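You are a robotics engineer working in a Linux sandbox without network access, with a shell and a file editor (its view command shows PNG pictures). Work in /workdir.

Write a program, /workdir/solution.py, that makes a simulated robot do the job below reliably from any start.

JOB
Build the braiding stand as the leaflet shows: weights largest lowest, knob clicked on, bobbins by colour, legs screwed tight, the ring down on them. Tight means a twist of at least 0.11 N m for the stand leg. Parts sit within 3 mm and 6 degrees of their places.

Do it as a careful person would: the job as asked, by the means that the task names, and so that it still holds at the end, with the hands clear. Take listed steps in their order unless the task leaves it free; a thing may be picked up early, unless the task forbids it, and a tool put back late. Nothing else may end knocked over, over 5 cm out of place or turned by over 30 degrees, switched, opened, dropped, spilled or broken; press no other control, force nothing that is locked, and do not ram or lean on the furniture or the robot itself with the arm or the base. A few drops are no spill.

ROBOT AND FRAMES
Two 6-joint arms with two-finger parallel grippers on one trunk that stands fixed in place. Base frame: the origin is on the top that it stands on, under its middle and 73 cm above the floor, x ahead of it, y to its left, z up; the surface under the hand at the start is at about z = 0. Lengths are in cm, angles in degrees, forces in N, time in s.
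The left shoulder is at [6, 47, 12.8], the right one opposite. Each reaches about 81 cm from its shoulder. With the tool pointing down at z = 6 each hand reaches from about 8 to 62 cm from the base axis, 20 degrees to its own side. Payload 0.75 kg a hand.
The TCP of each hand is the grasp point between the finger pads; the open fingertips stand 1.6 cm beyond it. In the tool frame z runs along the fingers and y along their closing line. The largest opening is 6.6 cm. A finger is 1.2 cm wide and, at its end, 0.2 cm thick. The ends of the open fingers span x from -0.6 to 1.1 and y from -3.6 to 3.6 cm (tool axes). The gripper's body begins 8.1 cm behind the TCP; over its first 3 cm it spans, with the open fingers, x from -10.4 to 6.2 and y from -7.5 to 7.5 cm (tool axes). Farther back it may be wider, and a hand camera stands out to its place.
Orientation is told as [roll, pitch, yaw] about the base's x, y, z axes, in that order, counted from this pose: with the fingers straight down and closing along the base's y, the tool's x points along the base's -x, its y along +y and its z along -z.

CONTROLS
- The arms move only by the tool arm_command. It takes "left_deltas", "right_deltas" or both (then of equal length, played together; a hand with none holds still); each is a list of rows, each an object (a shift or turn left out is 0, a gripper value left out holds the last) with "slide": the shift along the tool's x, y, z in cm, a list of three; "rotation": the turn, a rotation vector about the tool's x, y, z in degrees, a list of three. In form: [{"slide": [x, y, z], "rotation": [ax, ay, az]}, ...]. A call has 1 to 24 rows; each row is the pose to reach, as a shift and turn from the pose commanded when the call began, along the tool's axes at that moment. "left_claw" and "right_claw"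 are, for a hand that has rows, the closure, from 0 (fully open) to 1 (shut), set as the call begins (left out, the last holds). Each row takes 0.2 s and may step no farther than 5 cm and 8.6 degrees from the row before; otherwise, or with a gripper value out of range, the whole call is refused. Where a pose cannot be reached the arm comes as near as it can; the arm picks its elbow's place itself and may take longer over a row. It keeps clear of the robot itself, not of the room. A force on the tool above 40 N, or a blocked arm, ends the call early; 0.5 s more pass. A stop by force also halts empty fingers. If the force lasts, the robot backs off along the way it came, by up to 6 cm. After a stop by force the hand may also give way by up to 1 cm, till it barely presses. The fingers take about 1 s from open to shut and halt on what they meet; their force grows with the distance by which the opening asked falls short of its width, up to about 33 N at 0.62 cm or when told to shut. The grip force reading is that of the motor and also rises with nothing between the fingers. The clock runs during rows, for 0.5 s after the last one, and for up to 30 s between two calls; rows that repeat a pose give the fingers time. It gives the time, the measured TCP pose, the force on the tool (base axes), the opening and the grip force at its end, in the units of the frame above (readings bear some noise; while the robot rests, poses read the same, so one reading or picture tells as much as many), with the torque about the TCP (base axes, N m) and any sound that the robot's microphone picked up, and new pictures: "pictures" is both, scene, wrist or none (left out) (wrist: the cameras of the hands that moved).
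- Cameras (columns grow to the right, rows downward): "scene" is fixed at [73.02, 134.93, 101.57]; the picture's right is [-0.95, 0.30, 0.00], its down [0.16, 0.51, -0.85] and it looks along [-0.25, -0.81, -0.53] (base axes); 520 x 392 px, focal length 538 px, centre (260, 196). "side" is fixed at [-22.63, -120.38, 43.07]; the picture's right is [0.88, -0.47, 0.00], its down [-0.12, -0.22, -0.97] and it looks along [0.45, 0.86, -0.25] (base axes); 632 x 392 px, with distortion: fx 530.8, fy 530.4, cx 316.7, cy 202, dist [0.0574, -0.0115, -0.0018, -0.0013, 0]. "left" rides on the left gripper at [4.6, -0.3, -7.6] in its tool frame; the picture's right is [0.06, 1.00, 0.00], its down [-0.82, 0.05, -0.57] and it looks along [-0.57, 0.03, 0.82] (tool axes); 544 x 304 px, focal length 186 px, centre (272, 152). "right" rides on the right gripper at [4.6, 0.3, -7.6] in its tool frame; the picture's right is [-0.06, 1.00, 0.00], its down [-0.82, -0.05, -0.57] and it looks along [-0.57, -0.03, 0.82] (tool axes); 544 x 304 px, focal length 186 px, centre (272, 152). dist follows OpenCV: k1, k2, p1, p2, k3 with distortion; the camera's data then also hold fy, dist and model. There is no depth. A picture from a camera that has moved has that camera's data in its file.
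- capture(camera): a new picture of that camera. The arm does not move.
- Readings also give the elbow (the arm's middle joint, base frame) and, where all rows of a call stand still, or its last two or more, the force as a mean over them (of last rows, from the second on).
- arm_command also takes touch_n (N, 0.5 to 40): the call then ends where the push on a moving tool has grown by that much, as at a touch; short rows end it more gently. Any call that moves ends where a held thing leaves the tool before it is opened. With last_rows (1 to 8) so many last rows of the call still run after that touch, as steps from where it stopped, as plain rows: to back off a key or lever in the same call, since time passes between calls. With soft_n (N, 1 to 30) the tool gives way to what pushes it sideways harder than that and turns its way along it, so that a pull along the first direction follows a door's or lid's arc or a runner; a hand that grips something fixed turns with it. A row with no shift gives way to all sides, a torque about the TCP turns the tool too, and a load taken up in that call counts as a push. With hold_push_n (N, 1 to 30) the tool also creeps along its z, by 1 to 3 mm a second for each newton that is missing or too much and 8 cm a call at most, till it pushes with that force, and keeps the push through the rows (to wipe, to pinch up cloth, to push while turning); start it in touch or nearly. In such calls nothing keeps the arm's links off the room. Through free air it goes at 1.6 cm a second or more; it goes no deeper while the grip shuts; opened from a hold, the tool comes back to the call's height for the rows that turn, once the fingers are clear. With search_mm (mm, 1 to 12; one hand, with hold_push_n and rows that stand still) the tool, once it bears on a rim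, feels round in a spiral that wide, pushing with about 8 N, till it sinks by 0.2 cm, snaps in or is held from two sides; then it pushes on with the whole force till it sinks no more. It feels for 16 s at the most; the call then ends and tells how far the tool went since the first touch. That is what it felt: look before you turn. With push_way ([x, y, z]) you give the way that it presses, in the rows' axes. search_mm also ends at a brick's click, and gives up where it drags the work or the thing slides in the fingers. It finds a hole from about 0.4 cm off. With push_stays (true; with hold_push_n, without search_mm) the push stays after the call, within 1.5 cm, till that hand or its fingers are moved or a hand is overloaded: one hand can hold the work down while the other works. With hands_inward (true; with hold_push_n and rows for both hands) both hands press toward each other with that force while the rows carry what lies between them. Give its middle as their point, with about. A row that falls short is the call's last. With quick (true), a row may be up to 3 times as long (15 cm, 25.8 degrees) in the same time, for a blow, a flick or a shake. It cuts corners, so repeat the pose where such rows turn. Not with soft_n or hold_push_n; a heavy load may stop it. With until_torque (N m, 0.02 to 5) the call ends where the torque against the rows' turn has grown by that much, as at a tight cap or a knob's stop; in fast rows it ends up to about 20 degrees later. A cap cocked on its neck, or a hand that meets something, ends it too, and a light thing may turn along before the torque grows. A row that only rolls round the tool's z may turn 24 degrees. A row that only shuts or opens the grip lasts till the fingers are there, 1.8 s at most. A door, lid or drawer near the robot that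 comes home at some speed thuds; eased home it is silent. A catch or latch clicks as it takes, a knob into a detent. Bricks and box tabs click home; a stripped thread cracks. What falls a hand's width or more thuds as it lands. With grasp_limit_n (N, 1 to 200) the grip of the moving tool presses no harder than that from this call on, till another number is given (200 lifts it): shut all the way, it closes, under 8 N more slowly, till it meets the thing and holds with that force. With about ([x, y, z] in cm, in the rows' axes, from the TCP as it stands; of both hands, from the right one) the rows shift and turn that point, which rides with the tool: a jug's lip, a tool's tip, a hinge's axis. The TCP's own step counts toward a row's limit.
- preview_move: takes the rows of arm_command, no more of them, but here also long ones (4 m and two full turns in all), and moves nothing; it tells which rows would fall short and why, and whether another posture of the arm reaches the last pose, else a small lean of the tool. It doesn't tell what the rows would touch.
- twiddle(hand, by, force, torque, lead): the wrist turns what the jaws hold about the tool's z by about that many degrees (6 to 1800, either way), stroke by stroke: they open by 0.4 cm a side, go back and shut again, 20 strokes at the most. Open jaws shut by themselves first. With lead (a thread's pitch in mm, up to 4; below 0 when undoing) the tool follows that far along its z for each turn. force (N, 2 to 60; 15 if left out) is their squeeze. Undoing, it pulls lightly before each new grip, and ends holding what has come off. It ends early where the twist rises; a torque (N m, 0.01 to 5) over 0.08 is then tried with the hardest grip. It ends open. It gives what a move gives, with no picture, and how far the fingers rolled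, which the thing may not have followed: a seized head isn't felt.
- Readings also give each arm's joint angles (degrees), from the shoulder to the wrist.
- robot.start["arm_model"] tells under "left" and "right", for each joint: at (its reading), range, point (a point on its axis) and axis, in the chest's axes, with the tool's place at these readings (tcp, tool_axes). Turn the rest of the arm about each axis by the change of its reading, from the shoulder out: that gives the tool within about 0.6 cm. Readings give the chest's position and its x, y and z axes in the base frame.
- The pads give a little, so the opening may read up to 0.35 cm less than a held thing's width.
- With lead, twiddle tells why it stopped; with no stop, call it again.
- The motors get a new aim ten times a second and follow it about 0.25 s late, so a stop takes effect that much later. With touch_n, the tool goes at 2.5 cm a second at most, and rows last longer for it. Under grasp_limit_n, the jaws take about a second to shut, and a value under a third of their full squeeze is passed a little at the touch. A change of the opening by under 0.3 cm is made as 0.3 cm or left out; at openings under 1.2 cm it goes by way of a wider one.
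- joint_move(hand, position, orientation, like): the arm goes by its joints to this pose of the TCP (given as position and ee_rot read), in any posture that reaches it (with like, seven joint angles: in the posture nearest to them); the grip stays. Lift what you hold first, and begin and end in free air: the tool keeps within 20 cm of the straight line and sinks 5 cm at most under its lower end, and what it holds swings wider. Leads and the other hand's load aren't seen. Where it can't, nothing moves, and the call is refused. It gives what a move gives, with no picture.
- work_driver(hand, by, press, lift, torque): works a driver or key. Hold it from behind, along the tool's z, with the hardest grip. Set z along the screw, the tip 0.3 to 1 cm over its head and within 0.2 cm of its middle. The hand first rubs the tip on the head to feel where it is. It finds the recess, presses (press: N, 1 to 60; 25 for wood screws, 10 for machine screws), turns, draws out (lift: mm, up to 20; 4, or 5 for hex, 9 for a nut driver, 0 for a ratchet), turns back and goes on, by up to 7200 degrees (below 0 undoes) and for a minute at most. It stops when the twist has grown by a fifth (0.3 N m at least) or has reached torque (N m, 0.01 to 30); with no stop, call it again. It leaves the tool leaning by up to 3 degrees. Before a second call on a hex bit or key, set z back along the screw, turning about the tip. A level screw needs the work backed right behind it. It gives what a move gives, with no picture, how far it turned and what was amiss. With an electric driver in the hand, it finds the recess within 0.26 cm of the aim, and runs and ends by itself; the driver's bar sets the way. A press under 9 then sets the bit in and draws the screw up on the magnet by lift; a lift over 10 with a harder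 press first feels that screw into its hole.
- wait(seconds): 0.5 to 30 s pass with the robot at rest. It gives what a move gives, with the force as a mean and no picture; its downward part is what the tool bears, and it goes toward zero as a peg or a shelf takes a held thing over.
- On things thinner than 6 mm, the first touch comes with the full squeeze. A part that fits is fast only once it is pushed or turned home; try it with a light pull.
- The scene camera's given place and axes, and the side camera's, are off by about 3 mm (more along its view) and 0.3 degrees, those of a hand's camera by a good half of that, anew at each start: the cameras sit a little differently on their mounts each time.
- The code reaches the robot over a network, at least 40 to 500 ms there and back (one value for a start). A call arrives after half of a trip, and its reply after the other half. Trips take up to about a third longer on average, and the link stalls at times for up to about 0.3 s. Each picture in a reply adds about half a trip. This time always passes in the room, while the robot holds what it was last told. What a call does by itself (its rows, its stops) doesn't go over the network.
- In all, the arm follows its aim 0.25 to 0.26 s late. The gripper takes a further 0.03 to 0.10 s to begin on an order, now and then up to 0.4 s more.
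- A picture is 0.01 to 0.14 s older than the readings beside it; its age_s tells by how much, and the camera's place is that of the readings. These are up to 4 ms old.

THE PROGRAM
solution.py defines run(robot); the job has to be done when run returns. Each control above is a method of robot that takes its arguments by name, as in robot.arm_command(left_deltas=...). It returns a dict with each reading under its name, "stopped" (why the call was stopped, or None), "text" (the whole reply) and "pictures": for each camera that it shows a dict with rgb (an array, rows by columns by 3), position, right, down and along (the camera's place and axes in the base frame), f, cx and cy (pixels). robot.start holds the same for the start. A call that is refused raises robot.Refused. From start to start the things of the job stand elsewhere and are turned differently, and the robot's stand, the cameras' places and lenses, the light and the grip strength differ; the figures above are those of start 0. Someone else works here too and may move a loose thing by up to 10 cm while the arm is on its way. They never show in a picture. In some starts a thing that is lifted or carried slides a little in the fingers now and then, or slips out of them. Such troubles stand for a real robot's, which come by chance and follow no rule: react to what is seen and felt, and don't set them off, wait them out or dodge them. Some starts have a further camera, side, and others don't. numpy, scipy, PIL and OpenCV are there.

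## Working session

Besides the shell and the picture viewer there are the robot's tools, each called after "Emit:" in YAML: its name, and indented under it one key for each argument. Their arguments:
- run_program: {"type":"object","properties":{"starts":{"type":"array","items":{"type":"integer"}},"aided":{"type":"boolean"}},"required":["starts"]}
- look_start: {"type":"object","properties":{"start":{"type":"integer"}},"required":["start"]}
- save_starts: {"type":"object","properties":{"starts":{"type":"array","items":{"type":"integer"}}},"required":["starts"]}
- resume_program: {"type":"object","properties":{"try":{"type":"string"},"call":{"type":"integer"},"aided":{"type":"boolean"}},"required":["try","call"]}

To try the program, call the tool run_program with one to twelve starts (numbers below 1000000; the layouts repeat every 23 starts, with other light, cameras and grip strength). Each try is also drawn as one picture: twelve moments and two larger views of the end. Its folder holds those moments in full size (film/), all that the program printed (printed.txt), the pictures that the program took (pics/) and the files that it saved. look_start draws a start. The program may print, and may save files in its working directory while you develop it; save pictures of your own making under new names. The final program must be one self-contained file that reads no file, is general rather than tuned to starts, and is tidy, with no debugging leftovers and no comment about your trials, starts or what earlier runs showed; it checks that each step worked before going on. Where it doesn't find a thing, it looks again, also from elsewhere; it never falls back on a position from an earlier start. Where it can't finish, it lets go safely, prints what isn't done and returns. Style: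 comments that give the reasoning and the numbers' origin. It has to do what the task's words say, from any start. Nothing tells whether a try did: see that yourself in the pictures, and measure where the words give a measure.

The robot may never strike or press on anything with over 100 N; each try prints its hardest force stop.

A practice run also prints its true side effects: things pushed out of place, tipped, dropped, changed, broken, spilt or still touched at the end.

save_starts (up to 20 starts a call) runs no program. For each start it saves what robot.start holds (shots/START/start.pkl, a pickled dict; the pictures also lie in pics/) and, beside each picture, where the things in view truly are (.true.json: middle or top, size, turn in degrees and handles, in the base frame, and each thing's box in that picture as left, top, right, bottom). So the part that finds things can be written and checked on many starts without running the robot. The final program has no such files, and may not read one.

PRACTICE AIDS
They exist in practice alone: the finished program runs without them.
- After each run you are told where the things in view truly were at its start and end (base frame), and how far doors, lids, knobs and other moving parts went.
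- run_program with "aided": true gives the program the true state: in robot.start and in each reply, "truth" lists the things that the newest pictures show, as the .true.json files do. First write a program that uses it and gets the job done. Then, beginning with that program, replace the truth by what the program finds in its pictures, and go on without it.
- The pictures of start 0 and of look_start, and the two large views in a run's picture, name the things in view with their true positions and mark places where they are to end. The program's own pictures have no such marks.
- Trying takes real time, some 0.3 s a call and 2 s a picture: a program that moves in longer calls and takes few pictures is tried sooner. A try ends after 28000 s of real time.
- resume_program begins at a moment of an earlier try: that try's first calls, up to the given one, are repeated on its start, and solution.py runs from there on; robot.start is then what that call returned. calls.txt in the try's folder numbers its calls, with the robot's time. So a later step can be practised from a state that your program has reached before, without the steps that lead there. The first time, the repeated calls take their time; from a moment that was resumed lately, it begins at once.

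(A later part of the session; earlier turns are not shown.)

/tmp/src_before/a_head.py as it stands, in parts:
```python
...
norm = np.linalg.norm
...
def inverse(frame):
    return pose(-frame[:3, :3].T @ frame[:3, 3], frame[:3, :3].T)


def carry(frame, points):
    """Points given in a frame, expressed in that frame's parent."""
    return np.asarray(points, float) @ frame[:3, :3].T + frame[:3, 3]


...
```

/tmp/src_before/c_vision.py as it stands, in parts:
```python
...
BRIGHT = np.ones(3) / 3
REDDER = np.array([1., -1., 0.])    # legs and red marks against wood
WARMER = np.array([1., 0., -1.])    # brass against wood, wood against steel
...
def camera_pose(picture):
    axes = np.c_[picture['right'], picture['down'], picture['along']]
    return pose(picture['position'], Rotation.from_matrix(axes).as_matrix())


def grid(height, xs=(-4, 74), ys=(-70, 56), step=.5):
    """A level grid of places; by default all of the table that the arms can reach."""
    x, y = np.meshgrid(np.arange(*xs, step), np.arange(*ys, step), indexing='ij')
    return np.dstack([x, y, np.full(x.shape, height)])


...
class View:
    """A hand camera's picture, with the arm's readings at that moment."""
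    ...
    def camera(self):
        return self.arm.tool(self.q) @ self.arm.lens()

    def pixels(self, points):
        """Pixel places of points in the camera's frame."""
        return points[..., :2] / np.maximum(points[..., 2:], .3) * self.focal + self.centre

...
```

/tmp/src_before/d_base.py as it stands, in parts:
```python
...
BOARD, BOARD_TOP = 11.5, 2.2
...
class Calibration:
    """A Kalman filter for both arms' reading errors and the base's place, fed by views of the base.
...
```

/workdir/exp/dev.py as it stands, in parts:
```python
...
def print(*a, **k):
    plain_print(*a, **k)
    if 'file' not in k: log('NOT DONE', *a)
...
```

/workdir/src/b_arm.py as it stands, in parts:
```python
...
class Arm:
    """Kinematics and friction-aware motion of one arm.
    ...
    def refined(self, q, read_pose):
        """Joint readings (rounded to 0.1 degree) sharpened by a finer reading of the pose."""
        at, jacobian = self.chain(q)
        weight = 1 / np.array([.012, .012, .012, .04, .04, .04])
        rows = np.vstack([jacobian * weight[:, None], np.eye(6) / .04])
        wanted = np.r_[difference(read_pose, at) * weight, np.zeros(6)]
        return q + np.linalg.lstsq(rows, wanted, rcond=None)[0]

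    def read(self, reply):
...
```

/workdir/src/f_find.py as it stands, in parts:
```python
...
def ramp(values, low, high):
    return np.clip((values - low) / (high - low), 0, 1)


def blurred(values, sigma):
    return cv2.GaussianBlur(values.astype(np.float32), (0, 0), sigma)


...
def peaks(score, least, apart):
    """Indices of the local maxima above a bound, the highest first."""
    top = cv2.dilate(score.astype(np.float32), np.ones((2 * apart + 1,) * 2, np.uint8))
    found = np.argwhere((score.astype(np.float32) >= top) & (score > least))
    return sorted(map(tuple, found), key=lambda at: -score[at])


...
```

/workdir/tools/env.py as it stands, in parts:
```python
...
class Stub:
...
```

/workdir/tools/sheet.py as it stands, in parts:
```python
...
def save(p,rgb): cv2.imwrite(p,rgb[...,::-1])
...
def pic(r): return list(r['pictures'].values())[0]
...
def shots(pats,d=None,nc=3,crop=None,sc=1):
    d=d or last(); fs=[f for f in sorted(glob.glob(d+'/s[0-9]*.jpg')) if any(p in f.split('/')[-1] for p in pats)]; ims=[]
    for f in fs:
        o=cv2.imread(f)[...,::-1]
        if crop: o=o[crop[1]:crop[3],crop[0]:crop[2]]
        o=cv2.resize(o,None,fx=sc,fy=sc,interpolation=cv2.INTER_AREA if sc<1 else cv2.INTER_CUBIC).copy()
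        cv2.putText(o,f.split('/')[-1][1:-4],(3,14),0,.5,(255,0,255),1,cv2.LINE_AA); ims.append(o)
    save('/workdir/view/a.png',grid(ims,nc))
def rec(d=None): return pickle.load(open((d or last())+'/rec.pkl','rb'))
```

```bash
cd /workdir && for s in 0 1 2 3 5 6 8 10 14 16; do echo "== $s"; grep -E "DROP|FAILURE|stopped|NOT DONE" runs/026_start$s/log.txt | cut -c1-170; done; cat tools/env.py
```

```text
== 0
  79 ** stopped: None heard: thud
  94 DROP smallest weight 0.52 [ 43.84 -23.38  12.04] [ 44.8 -23.3   0.6]
 106 ** stopped: None heard: thud
 121 DROP large weight 0.34 [ 48.61 -17.72  14.  ] [ 41.8 -19.    0.6]
 147 DROP largest weight 0.00 [ 43.42 -38.76   5.6 ] [ 44.  -38.5   0.6]
 174 DROP knob 0.00 [ 46.57 -28.03   5.73] [ 47.2 -27.9   1.1]
 199 DROP blue bobbin 0.00 [ 25.18 -40.6    7.29] [ 32.7 -37.5   1.6]
 226 DROP yellow bobbin 0.00 [ 34.79 -35.23   7.23] [ 37.8 -37.    1.6]
 253 DROP green bobbin 0.50 [31.57 -9.02  9.51] [ 31.4 -10.    4. ]
 282 DROP knob 0.60 [ 42.57 -10.94  10.98] [ 42.9 -11.    3.3]
 307 DROP leg 0.85 [28.96 -4.49 17.24] None
 329 DROP leg 0.76 [27.23 -1.43 16.45] None
 356 DROP ring 0.69 [36.08  5.46 15.87] [43.1 11.5  3.4]
== 1
  78 ** stopped: None heard: thud
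  93 DROP large weight 0.34 [ 19.29 -17.01  10.38] [ 18.6 -17.    0.6]
 120 DROP smallest weight 0.00 [ 47.56 -30.66   6.08] [ 47.2 -31.2   0.6]
 147 DROP largest weight 0.00 [ 44.49 -42.24   5.67] [ 43.6 -42.7   0.6]
 176 DROP knob 0.00 [ 59.49 -32.1    5.4 ] [ 59.  -32.8   1.1]
 202 DROP blue bobbin 0.00 [ 16.7  -21.11   6.93] [ 16.9 -18.3   1.8]
 231 DROP red bobbin 0.73 [31.38 -2.65 13.32] [22.8  0.5  3.8]
 262 DROP green bobbin 0.46 [ 37.04 -12.78   9.66] [ 35.8 -17.5   1.6]
 284 DROP leg 0.00 [17.73 19.83 16.01] None
 308 DROP leg 0.47 [23.43 14.96 18.44] None
 333 DROP ring 0.00 [37.75 33.74  5.98] [36.6 28.5  0.8]
== 2
  93 DROP large weight 0.83 [39.05 -6.4  11.58] [39.1 -6.3  2.8]
 120 DROP smallest weight 0.45 [21.43 -5.66  9.25] [21.2 -5.7  0.6]
 147 DROP small weight 0.00 [ 15.1  -25.68   5.99] [ 15.4 -25.6   0.6]
 173 DROP knob 0.00 [ 43.25 -27.72   5.96] [ 45.8 -39.8   1.1]
 198 DROP green bobbin 0.00 [ 31.13 -18.76   7.13] [ 36.8 -17.9   1.6]
 226 DROP blue bobbin 0.63 [ 44.39 -15.42   9.41] [ 47.6 -17.8   1.6]
 253 DROP red bobbin 0.73 [42.36 -7.05 10.2 ] [42.2 -9.   3.8]
 276 DROP leg 0.00 [16.34 16.02 16.66] None
 297 DROP leg 0.00 [18.55 20.91 16.42] None
 322 DROP ring 0.00 [36.49 20.2   6.05] [39.2 24.9  0.8]
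== 3
  78 ** stopped: None heard: thud
  93 DROP smallest weight 0.44 [ 48.63 -20.63  12.05] [ 49.5 -20.5   0.6]
 122 DROP small weight 0.00 [ 23.41 -47.11   6.03] [ 27.8 -50.9   0.6]
 149 DROP largest weight 0.67 [38.9  -6.66 10.44] [39.6 -6.7  2.8]
 175 DROP knob 0.00 [ 34.09 -30.2    6.1 ] [ 34.9 -30.2   1.1]
 203 DROP yellow bobbin 0.38 [ 36.95 -19.61  10.62] [ 30.5 -21.7   1.6]
 230 DROP blue bobbin 0.69 [32.55 -2.06 11.14] [34.2 -2.2  4. ]
 260 DROP green bobbin 0.70 [24.89 -1.62  9.5 ] [25.2  2.8  3.9]
 271 ** stopped: None heard: thud
 282 DROP leg 0.70 [31.24  5.01 20.6 ] None
 303 DROP leg 0.00 [18.   19.72 16.29] None
 329 DROP ring 0.58 [38.54 14.71 14.63] [39.6 12.1  3.4]
== 5
  78 ** stopped: None heard: thud
  93 DROP small weight 0.30 [ 15.4  -19.21  11.83] [ 14.7 -18.8   0.6]
 120 DROP largest weight 0.49 [14.08 -4.19  9.81] [13.6 -3.4  2.2]
 152 DROP knob 0.66 [29.55  2.33 10.56] [29.3  2.6  3.3]
 182 DROP red bobbin 0.67 [29.55  6.65  9.2 ] [27.7  5.7  3.8]
 210 DROP green bobbin 0.00 [ 32.59 -15.08   7.19] [ 35.3 -12.3   1.6]
 238 DROP blue bobbin 0.67 [37.98  1.3   9.38] [44.3  2.8  1.6]
 264 DROP leg 0.00 [20.99 41.75 16.84] [17.2 41.9  8.5]
 291 DROP leg 0.78 [15.41 17.26 18.14] None
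 303 ** stopped: None heard: thud
 318 DROP ring 0.68 [23.18 10.79 16.07] [31.7 18.   3.4]
== 6
  92 DROP largest weight 0.46 [ 45.21 -23.37  11.19] [ 45.4 -22.9   0.6]
 118 DROP small weight 0.51 [20.74 -1.02 10.59] [20.5 -0.7  0.6]
 144 DROP smallest weight 0.00 [ 39.87 -28.73   6.03] [ 38.9 -28.7   0.6]
 171 DROP knob 0.00 [ 51.96 -33.75   5.87] [ 54.9 -39.    1.1]
 199 DROP red bobbin 0.67 [33.32 -7.5  15.34] [28.5 -9.   3.8]
 227 DROP blue bobbin 0.82 [ 37.98 -17.3    9.89] [ 35.3 -15.1   1.6]
 255 DROP green bobbin 0.35 [ 26.29 -13.    11.27] [ 34.7 -18.9   1.6]
 267 ** stopped: None heard: thud
 278 DROP leg 0.59 [35.79  7.94 25.55] None
 299 DROP leg 0.00 [25.39 21.87 15.69] None
 325 DROP ring 0.55 [35.84  8.75 13.8 ] [41.5 10.8  3.7]
== 8
  92 DROP largest weight 0.56 [ 37.35 -10.29  10.64] [38.6 -9.8  0.6]
 120 DROP large weight 0.65 [ 25.4  -12.75  11.86] [ 25.8 -15.6   0.6]
 147 DROP small weight 0.48 [ 35.2  -14.93  10.4 ] [ 38.8 -18.    1.2]
 175 DROP knob 0.00 [ 56.14 -30.04   5.37] [ 56.8 -29.8   1.1]
 203 DROP red bobbin 0.76 [ 24.86 -16.4    9.6 ] [ 24.6 -15.8   3. ]
 228 DROP blue bobbin 0.00 [ 14.73 -19.96   7.36] [ 22.  -22.5   1.6]
 259 DROP yellow bobbin 0.75 [19.68 -2.32  9.67] [19.6  1.   4. ]
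 287 DROP leg 0.55 [28.17  6.97 17.79] None
 313 DROP ring 0.00 [43.85 27.37  5.62] [41.4 23.   0.8]
== 10
  92 DROP large weight 0.70 [30.14  7.49 11.45] [29.9  7.8  3.5]
 122 DROP largest weight 0.00 [ 40.52 -20.71   5.59] [ 41.5 -20.4   0.6]
 153 DROP knob 0.65 [42.15  2.61 10.05] [42.5  3.1  3.3]
 181 DROP blue bobbin 0.67 [31.08 -5.62  9.73] [27.8 -9.5  1.6]
 212 DROP yellow bobbin 0.00 [14.55 -9.6   6.53] [14.4 -9.4  1.8]
 239 DROP green bobbin 0.68 [25.03 -2.86 10.95] [27.4 -7.5  1.6]
 264 DROP leg 0.75 [28.12 14.23 18.39] None
 288 DROP leg 0.63 [29.55 14.08 17.97] None
 314 DROP ring 0.76 [34.99 11.61 17.03] [40.3 17.6  4.9]
== 14
  93 DROP smallest weight 0.45 [ 31.88 -14.97  12.86] [ 20.8 -15.4   0.6]
 123 DROP largest weight 0.76 [29.65  2.38 11.18] [30.   3.1  3.9]
 136 ** stopped: None heard: thud
 151 DROP large weight 0.43 [50.79 -7.16 13.29] [48.4 -6.3  0.6]
 177 DROP knob 0.00 [ 49.7  -18.24   6.07] [ 52.  -23.4   1.1]
 210 DROP blue bobbin 0.40 [32.73 -8.74  9.41] [ 32.9 -17.4   1.8]
 238 DROP green bobbin 0.67 [33.28 -7.69  9.18] [37.5 -5.5  1.6]
 266 DROP leg 0.00 [22.04 42.85 16.63] [22.2 43.1  8.7]
 280 ** stopped: None heard: thud
 291 DROP leg 0.52 [31.55 18.45 26.82] None
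 316 DROP ring 0.50 [33.99 17.73 13.32] [38.5 23.6  3.6]
== 16
  91 DROP small weight 0.71 [34.03 -5.61 11.48] [34.6 -5.1  3.4]
 145 DROP smallest weight 0.32 [ 45.03 -29.29   7.59] [ 45.1 -29.4   0.6]
 172 DROP knob 0.00 [ 36.21 -40.39   6.32] [ 36.1 -40.5   1.1]
 204 DROP yellow bobbin 0.83 [32.46  4.01  5.44] [33.1  3.9  4. ]
 205 NOT DONE Not done: row 7 steps farther than a row can; nothing moved
 205 NOT DONE Not mounted: largest weight, large weight, small weight, smallest weight, knob, yellow bobbin, yellow bobbin, red bobbin, red bobbin, green bobbin, green bo
import sys,glob,time; sys.path[:0]=['/workdir/tools']
from sheet import *
_last=last; tile=grid
for f in sorted(glob.glob('/workdir/src/[a-y]_*.py')): exec(compile(open(f).read(),f,'exec'))
def log(*a): pass
def shot(*a,**k): pass
def show_world(*a): pass
np.set_printoptions(precision=2,suppress=True,linewidth=200)
def draw(v,frame,pieces,s=2,o=None,col=(0,0,255)):
    o=up(v.rgb,s) if o is None else o
    for p in pieces:
        c=carry(frame,in_front(frame,p.corners))
        if len(c)<3: continue
        h=cv2.convexHull(v.pixels(c).astype(np.float32))
        cv2.polylines(o,[(((h+.5)*s-.5).clip(-3e4,3e4)*16).astype(np.int32)],True,col,1,cv2.LINE_AA,4)
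    return o
class Stub:
    def __init__(s,start): s.start=start
def views_of(d):
    """(index, picture, last readings) of every capture in a recorded run"""
    r=rec(d); arms={k:Arm(Stub(r['start']),k) for k in ('left','right')}; out=[]
    for i,(n,kw,rp) in enumerate(r['calls']):
        if n=='capture' and kw['camera'] in arms:
            a=arms[kw['camera']]; p=dict(pic(rp)); p['rgb']=cv2.imdecode(p['rgb'],1)
            a.q=a.refined(a.q,camera_pose(p)@inverse(a.mount)); v=View(p,a); v.i=i; v.truth=rp.get('truth'); out.append(v)
        elif 'left_position' in rp:
            for a in arms.values(): a.read(rp)
    return r,arms,out
def survey(d):
    r,arms,vs=views_of(d); C=Calibration([arms['left'],arms['right']]); tags={i:t for t,i in r['tags'] if t!='state'}
    C.state[:]=r['tags'][-1][1]
    for v in vs: v.tag=tags.get(v.i,'cal')
    return r,C,vs

KINDS={k.name:k for k in WEIGHTS+[KNOB,LEG,RING]+list(BOBBINS.values())}
def shots_of(d):
    """views of a full run that have a recorded state: (view, calibration at that time, seated)"""
    r=rec(d); arms={k:Arm(Stub(r['start']),k) for k in ('left','right')}; C=Calibration([arms['left'],arms['right']]); tags={int(f.split('/')[-1][1:5]):f.split('_')[-1][:-4] for f in glob.glob(d+'/s[0-9]*.jpg')}
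    for i,(n,kw,rp) in enumerate(r['calls']):
        if n=='capture' and i+1 in r['states']:
            st=r['states'][i+1]; C.state[:]=st['state']; C.spread=st['spread'].copy(); a=arms[kw['camera']]; p=dict(pic(rp)); p['rgb']=cv2.imdecode(p['rgb'],1)
            a.load=KINDS.get(st['load']); a.held=st['held']
            a.q=a.refined(a.q,camera_pose(p)@inverse(a.mount)); v=View(p,a); v.i=i+1; v.tag=tags.get(i+1); yield v,C,[(KINDS[k],x) for k,x in st['seated']]
        elif 'left_position' in rp:
            for a in arms.values(): a.read(rp)
```

```bash
cd /workdir && cat tools/sheet.py; cat > tools/drops.py <<'EOF'
exec(open('/workdir/tools/env.py').read())
def drops_of(d):
    """(mark, far views, close views, calibration) for every drop of a run"""
    r=rec(d); arms={k:Arm(Stub(r['start']),k) for k in ('left','right')}; C=Calibration([arms['left'],arms['right']])
    marks=r['states'].get('marks',[]); k=0; far=[]; close=[]
    for i,(n,kw,rp) in enumerate(r['calls']):
        if k>=len(marks): break
        m=marks[k]
        if n=='capture' and m['first']<=i<m['last']:
            C.state[:]=m['state']; a=arms[kw['camera']]; p=dict(pic(rp)); p['rgb']=cv2.imdecode(p['rgb'],1)
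            a.q=a.refined(a.q,camera_pose(p)@inverse(a.mount)); v=View(p,a); v.i=i; v.truth=rp.get('truth'); (far if i<m['mid'] else close).append(v)
        elif 'left_position' in rp:
            for a in arms.values(): a.read(rp)
        if i==m['last']-1:
            yield m,far,close,C
            k+=1; far=[]; close=[]
def crop(v,c,r=45,s=3):
    u=v.pixels(carry(inverse(v.camera),c)); o=cv2.getRectSubPix(v.rgb,(2*r,2*r),(float(u[0]),float(u[1]))); return cv2.resize(o,None,fx=s,fy=s,interpolation=cv2.INTER_CUBIC)
EOF
cat > tools/t32.py <<'EOF'
exec(open('/workdir/tools/drops.py').read())
ims=[]
for d in sorted(glob.glob('runs/026_*')):
    for m,far,close,C in drops_of(d):
        if m['centre'] is None or not close: continue
        t=[t for v in far+close for t in v.truth or [] if norm(np.array(t['centre'])-m['centre'])<.6]
        tilt=t[-1].get('tilt',0) if t else -1
        print(d[-7:],m['kind'],m['centre'],'%.1f'%norm((m['centre']-m['where'])[:2]),tilt)
        if sys.argv[1] in m['kind']:
            o=crop(close[0],m['centre'],32 if 'ring' not in m['kind'] else 96,6 if 'ring' not in m['kind'] else 2).copy(); cv2.putText(o,'%s %s %s'%(d[-2:],m['kind'][:9],tilt),(2,14),0,.5,(255,255,255)); ims.append(cv2.resize(o,(256,256)))
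save(tile(ims,6),'view/a.png')
EOF
python3 tools/t32.py bobbin
```

```text
import pickle, numpy as np, cv2, sys
def load(i): return pickle.load(open(f'/workdir/shots/{i}/start.pkl','rb'))
def grid(ims,nc):
    h=max(i.shape[0] for i in ims); w=max(i.shape[1] for i in ims)
    nr=(len(ims)+nc-1)//nc
    o=np.zeros((nr*h,nc*w,3),np.uint8)
    for k,i in enumerate(ims):
        o[(k//nc)*h:(k//nc)*h+i.shape[0],(k%nc)*w:(k%nc)*w+i.shape[1]]=i
    return o
def save(p,rgb): cv2.imwrite(p,rgb[...,::-1])
import glob
def last(k=1): return sorted(glob.glob('/workdir/runs/*'),key=lambda s:int(s.split('/')[-1].split('_')[0]))[-k]
def log(d=None): return pickle.load(open((d or last())+'/log.pkl','rb'))
def pic(r): return list(r['pictures'].values())[0]
def up(i,s): return cv2.resize(i,None,fx=s,fy=s,interpolation=cv2.INTER_CUBIC)
def plot(series,w=500,h=260,title=''):
    o=np.full((h,w,3),255,np.uint8); X=np.concatenate([s[0] for s in series]); Y=np.concatenate([s[1] for s in series])
    x0,x1,y0,y1=X.min(),X.max()+1e-9,Y.min(),Y.max()+1e-9
    f=lambda x,y:np.c_[40+(np.asarray(x)-x0)/(x1-x0)*(w-50),h-20-(np.asarray(y)-y0)/(y1-y0)*(h-40)].astype(np.int32)
    for y in np.linspace(y0,y1,5):
        p=f([x0,x1],[y,y]); cv2.line(o,tuple(p[0]),tuple(p[1]),(220,220,220)); cv2.putText(o,'%.2f'%y,(0,p[0][1]+4),0,.35,(0,0,0))
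    for s,c in zip(series,[(255,0,0),(0,0,255),(0,150,0),(0,0,0),(200,0,200),(200,150,0)]*5):
        p=f(*s[:2])
        if len(s)<3: cv2.polylines(o,[p],False,c,1,cv2.LINE_AA)
        for q in p: cv2.circle(o,tuple(q),2,c,-1)
    cv2.putText(o,'%s  x %.2f..%.2f'%(title,x0,x1),(50,h-4),0,.45,(0,0,0)); return o
def shots(pats,d=None,nc=3,crop=None,sc=1):
    d=d or last(); fs=[f for f in sorted(glob.glob(d+'/s[0-9]*.jpg')) if any(p in f.split('/')[-1] for p in pats)]; ims=[]
    for f in fs:
        o=cv2.imread(f)[...,::-1]
        if crop: o=o[crop[1]:crop[3],crop[0]:crop[2]]
        o=cv2.resize(o,None,fx=sc,fy=sc,interpolation=cv2.INTER_AREA if sc<1 else cv2.INTER_CUBIC).copy()
        cv2.putText(o,f.split('/')[-1][1:-4],(3,14),0,.5,(255,0,255),1,cv2.LINE_AA); ims.append(o)
    save('/workdir/view/a.png',grid(ims,nc))
def rec(d=None): return pickle.load(open((d or last())+'/rec.pkl','rb'))
_start0 smallest weight [ 44.8 -23.3   0.6] 1.0 0
_start0 large weight [ 41.8 -19.    0.6] 6.9 0
_start0 largest weight [ 44.  -38.5   0.6] 0.6 0
_start0 knob [ 47.2 -27.9   1.1] 0.6 0
_start0 blue bobbin [ 32.7 -37.5   1.6] 8.1 90
_start0 yellow bobbin [ 37.8 -37.    1.6] 3.5 90
_start0 green bobbin [ 31.4 -10.    4. ] 1.0 0
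_start0 knob [ 42.9 -11.    3.3] 0.3 0
_start0 ring [43.1 11.5  3.4] 9.3 19
_start1 large weight [ 18.6 -17.    0.6] 0.7 0
_start1 smallest weight [ 47.2 -31.2   0.6] 0.6 0
_start1 largest weight [ 43.6 -42.7   0.6] 1.0 0
_start1 knob [ 59.  -32.8   1.1] 0.8 0
_start1 blue bobbin [ 16.9 -18.3   1.8] 2.8 0
_start1 red bobbin [22.8  0.5  3.8] 9.1 90
_start1 green bobbin [ 35.8 -17.5   1.6] 4.9 90
_start1 ring [36.6 28.5  0.8] 5.4 0
start10 large weight [29.9  7.8  3.5] 0.4 21
start10 largest weight [ 41.5 -20.4   0.6] 1.0 0
start10 knob [42.5  3.1  3.3] 0.6 0
start10 blue bobbin [27.8 -9.5  1.6] 5.1 90
start10 yellow bobbin [14.4 -9.4  1.8] 0.2 0
start10 green bobbin [27.4 -7.5  1.6] 5.2 90
start10 ring [40.3 17.6  4.9] 8.0 16
start14 smallest weight [ 20.8 -15.4   0.6] 11.1 180
start14 largest weight [30.   3.1  3.9] 0.8 32
start14 large weight [48.4 -6.3  0.6] 2.5 0
start14 knob [ 52.  -23.4   1.1] 5.6 87
start14 blue bobbin [ 32.9 -17.4   1.8] 8.7 0
start14 green bobbin [37.5 -5.5  1.6] 4.8 90
start14 leg [22.2 43.1  8.7] 0.3 0
start14 ring [38.5 23.6  3.6] 7.4 20
_start2 large weight [39.1 -6.3  2.8] 0.1 0
_start2 smallest weight [21.2 -5.7  0.6] 0.2 0
_start2 small weight [ 15.4 -25.6   0.6] 0.3 0
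_start2 knob [ 45.8 -39.8   1.1] 12.4 87
_start2 green bobbin [ 36.8 -17.9   1.6] 5.7 90
_start2 blue bobbin [ 47.6 -17.8   1.6] 4.0 90
_start2 red bobbin [42.2 -9.   3.8] 2.0 90
_start2 ring [39.2 24.9  0.8] 5.4 0
_start3 smallest weight [ 49.5 -20.5   0.6] 0.9 0
_start3 small weight [ 27.8 -50.9   0.6] 5.8 180
_start3 largest weight [39.6 -6.7  2.8] 0.7 0
_start3 knob [ 34.9 -30.2   1.1] 0.8 0
_start3 yellow bobbin [ 30.5 -21.7   1.6] 6.8 90
_start3 blue bobbin [34.2 -2.2  4. ] 1.7 0
_start3 green bobbin [25.2  2.8  3.9] 4.4 90
_start3 ring [39.6 12.1  3.4] 2.8 19
_start5 small weight [ 14.7 -18.8   0.6] 0.8 0
_start5 largest weight [13.6 -3.4  2.2] 0.9 51
_start5 knob [29.3  2.6  3.3] 0.4 0
_start5 red bobbin [27.7  5.7  3.8] 2.1 90
_start5 green bobbin [ 35.3 -12.3   1.6] 3.9 90
_start5 blue bobbin [44.3  2.8  1.6] 6.5 90
_start5 leg [17.2 41.9  8.5] 3.8 33
_start5 ring [31.7 18.   3.4] 11.2 19
_start6 largest weight [ 45.4 -22.9   0.6] 0.5 0
_start6 small weight [20.5 -0.7  0.6] 0.4 0
_start6 smallest weight [ 38.9 -28.7   0.6] 1.0 0
_start6 knob [ 54.9 -39.    1.1] 6.0 180
_start6 red bobbin [28.5 -9.   3.8] 5.0 90
_start6 blue bobbin [ 35.3 -15.1   1.6] 3.5 90
_start6 green bobbin [ 34.7 -18.9   1.6] 10.3 90
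_start6 ring [41.5 10.8  3.7] 6.0 22
_start8 largest weight [38.6 -9.8  0.6] 1.3 0
_start8 large weight [ 25.8 -15.6   0.6] 2.9 0
_start8 small weight [ 38.8 -18.    1.2] 4.7 155
_start8 knob [ 56.8 -29.8   1.1] 0.7 0
_start8 red bobbin [ 24.6 -15.8   3. ] 0.7 0
_start8 blue bobbin [ 22.  -22.5   1.6] 7.7 90
_start8 yellow bobbin [19.6  1.   4. ] 3.3 0
_start8 ring [41.4 23.   0.8] 5.0 0Traceback (most recent call last):
  File "/workdir/tools/t32.py", line 11, in <module>
    save(tile(ims,6),'view/a.png')
    ~~~~^^^^^^^^^^^^^^^^^^^^^^^^^^
  File "/workdir/tools/sheet.py", line 10, in save
    def save(p,rgb): cv2.imwrite(p,rgb[...,::-1])
                                   ~~~^^^^^^^^^^
TypeError: string indices must be integers, not 'tuple'
```

```bash
cd /workdir && sed -i "s/save(tile(ims,6),'view\/a.png')/save('view\/a.png',tile(ims,6))/; s/^        print(d/        if 0: print(d/" tools/t32.py && python3 tools/t32.py bobbin
```

```text
(no output)
```

View /workdir/view/a.png

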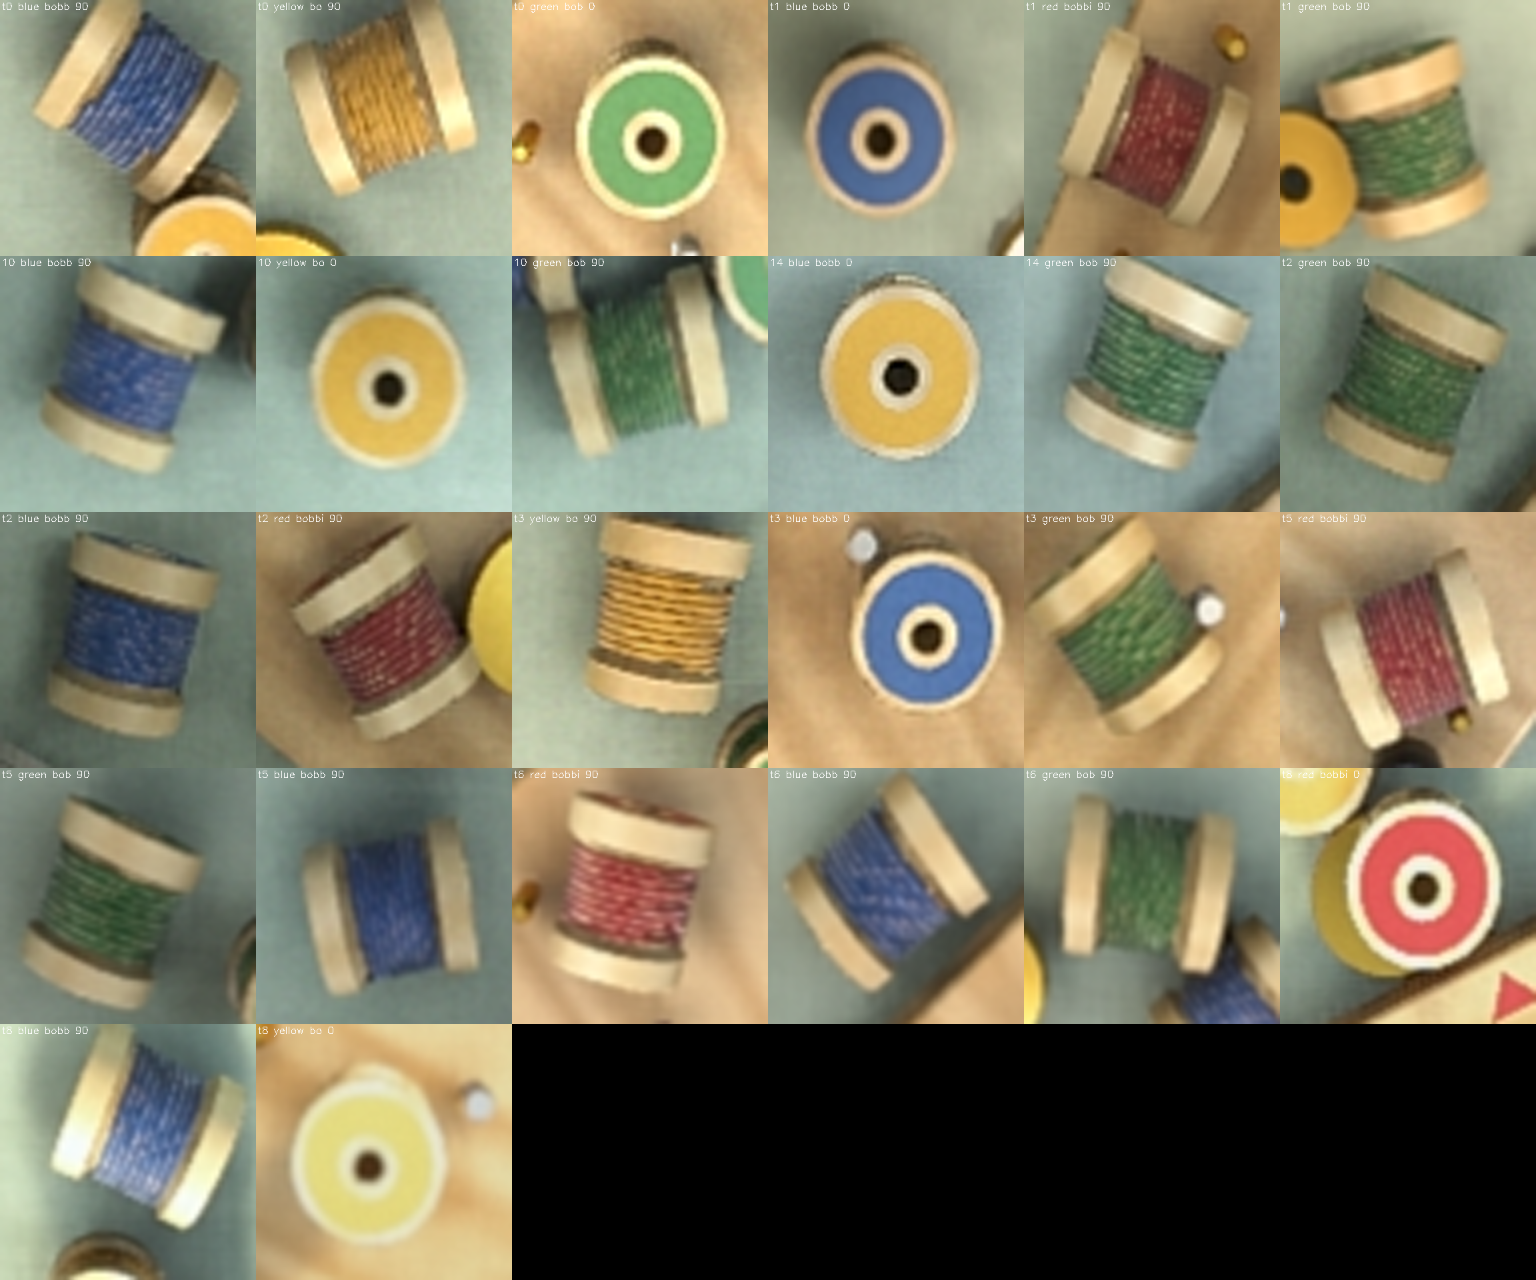

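```bash
cd /workdir && sed -i "s/if sys.argv\[1\] in m\['kind'\]/if any(a in m['kind'] for a in sys.argv[1:]) and (tilt or m['centre'][2]>1.5)/" tools/t32.py && python3 tools/t32.py weight knob ring leg
```

```text
(no output)
```

View /workdir/view/a.png

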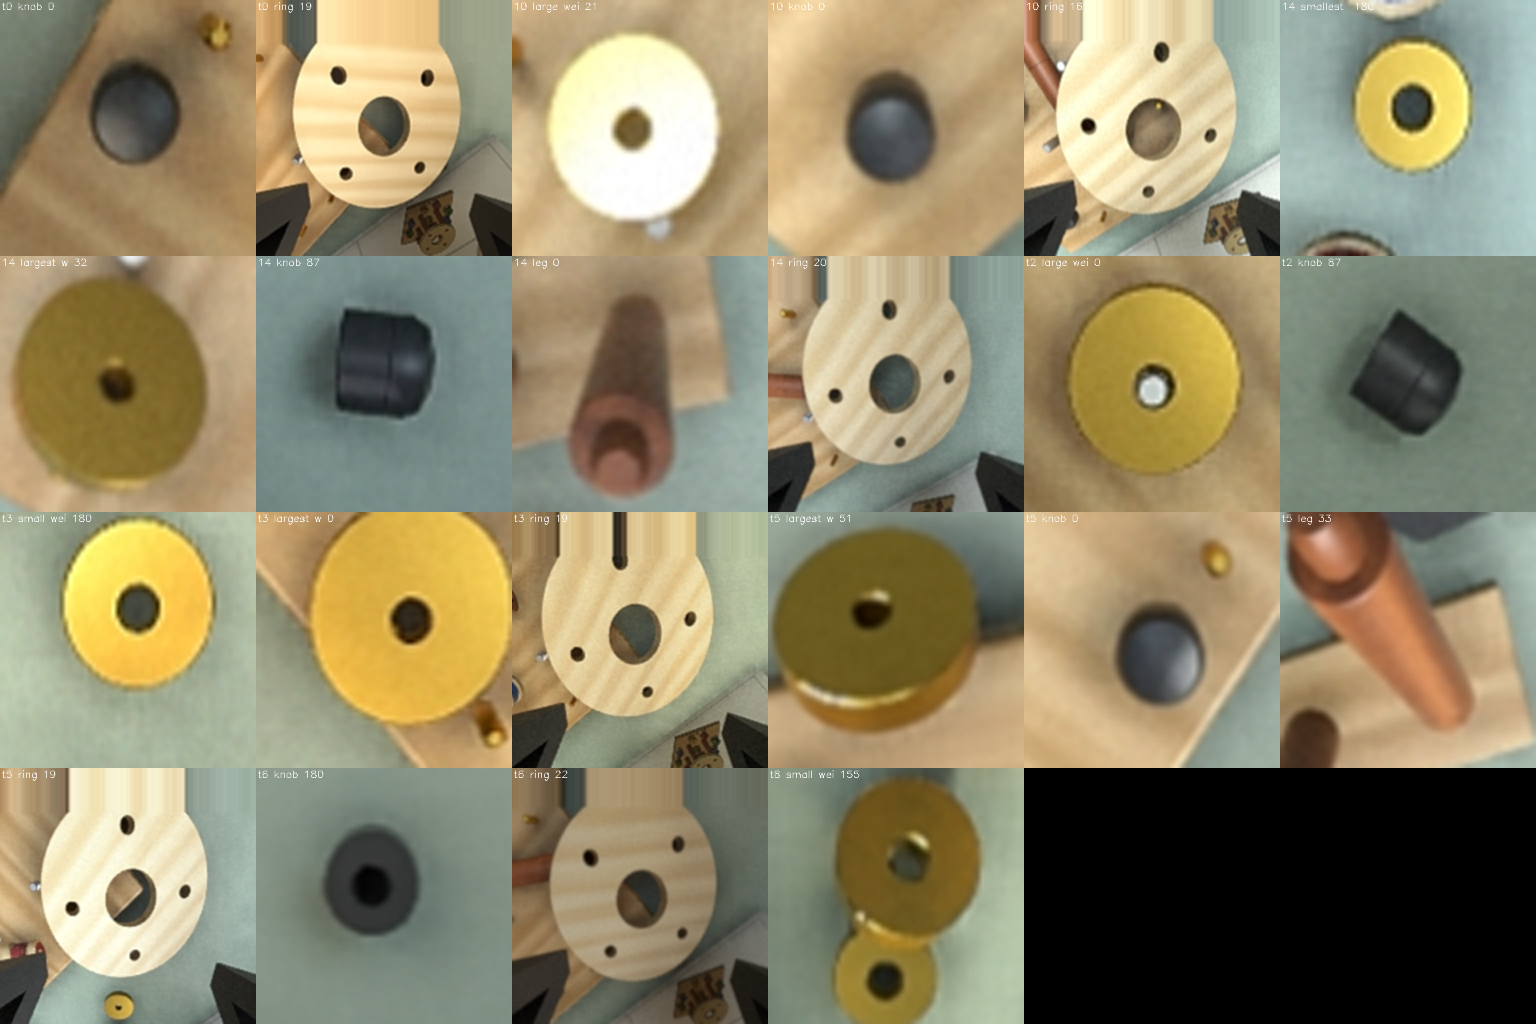

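```bash
cd /workdir && cat tools/ed.py && cp -r src /tmp/src_025 && mkdir -p old && cp -r src old/src_025 && cat > tools/t33.py <<'EOF'
exec(open('/workdir/tools/drops.py').read())
def stray_map(views, base, c):
    places = grid(1.4, (c[0]-14,c[0]+14),(c[1]-14,c[1]+14),step=.25)
    on_board = abs(carry(inverse(base), places))[..., :2].max(2) < BOARD
    places[on_board, 2] += BOARD_TOP
    votes = count = 0
    for view in views:
        tints, seen = view.tints(places)
        seen &= norm(places - view.camera[:3, 3], axis=2) < 45
        grounds = [np.zeros(3)] + ([np.median(tints[seen & on_board], axis=0)] if (seen & on_board).sum() > 200 else [])
        odd = np.min([np.sqrt((((tints - g) @ np.c_[REDDER / .15, WARMER / .25, BRIGHT / .6]) ** 2).sum(2)) for g in grounds], axis=0)
        votes, count = votes + seen * ramp(odd, .6, 1.2), count + seen
    return places, blurred(votes / (count + .3), .5 / .25), votes/(count+.3)
ims=[]
for d in sorted(glob.glob('runs/026_*')):
    for m,far,close,C in drops_of(d):
        if m['centre'] is None or not close or m['kind'] in('ring','leg'): continue
        t=[t for v in far+close for t in v.truth or [] if norm(np.array(t['centre'])-m['centre'])<.6]
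        tilt=t[-1].get('tilt',0) if t else -1
        if not(tilt or m['centre'][2]>2): continue
        P,S,V=stray_map(far,C.base,m['centre'])
        o=np.uint8(np.dstack([V]*3)*255); o=cv2.resize(o,None,fx=2,fy=2,interpolation=cv2.INTER_NEAREST)
        pk=peaks(S,.45,4)
        for a in pk: cv2.circle(o,(int(2*a[1]),int(2*a[0])),3,(255,0,0),-1)
        cv2.circle(o,(112,112),2,(0,255,0),-1)
        cv2.putText(o,'%s %s %s'%(d[-2:],m['kind'][:9],tilt),(2,14),0,.5,(0,255,255)); ims.append(o)
save('view/a.png',tile(ims,7))
EOF
python3 tools/t33.py
```

```text
def path(k): 
    import glob; return glob.glob('/workdir/src/%s_*.py'%k)[0]
def sub(k,a,b):
    p=path(k); s=open(p).read(); assert s.count(a)==1,(p,a,s.count(a)); open(p,'w').write(s.replace(a,b))
def between(k,a,b,new):
    p=path(k); s=open(p).read(); assert s.count(a)==1,(p,a,s.count(a)); i=s.index(a); j=s.index(b,i+1) if b else len(s); open(p,'w').write(s[:i]+new+s[j:])
```

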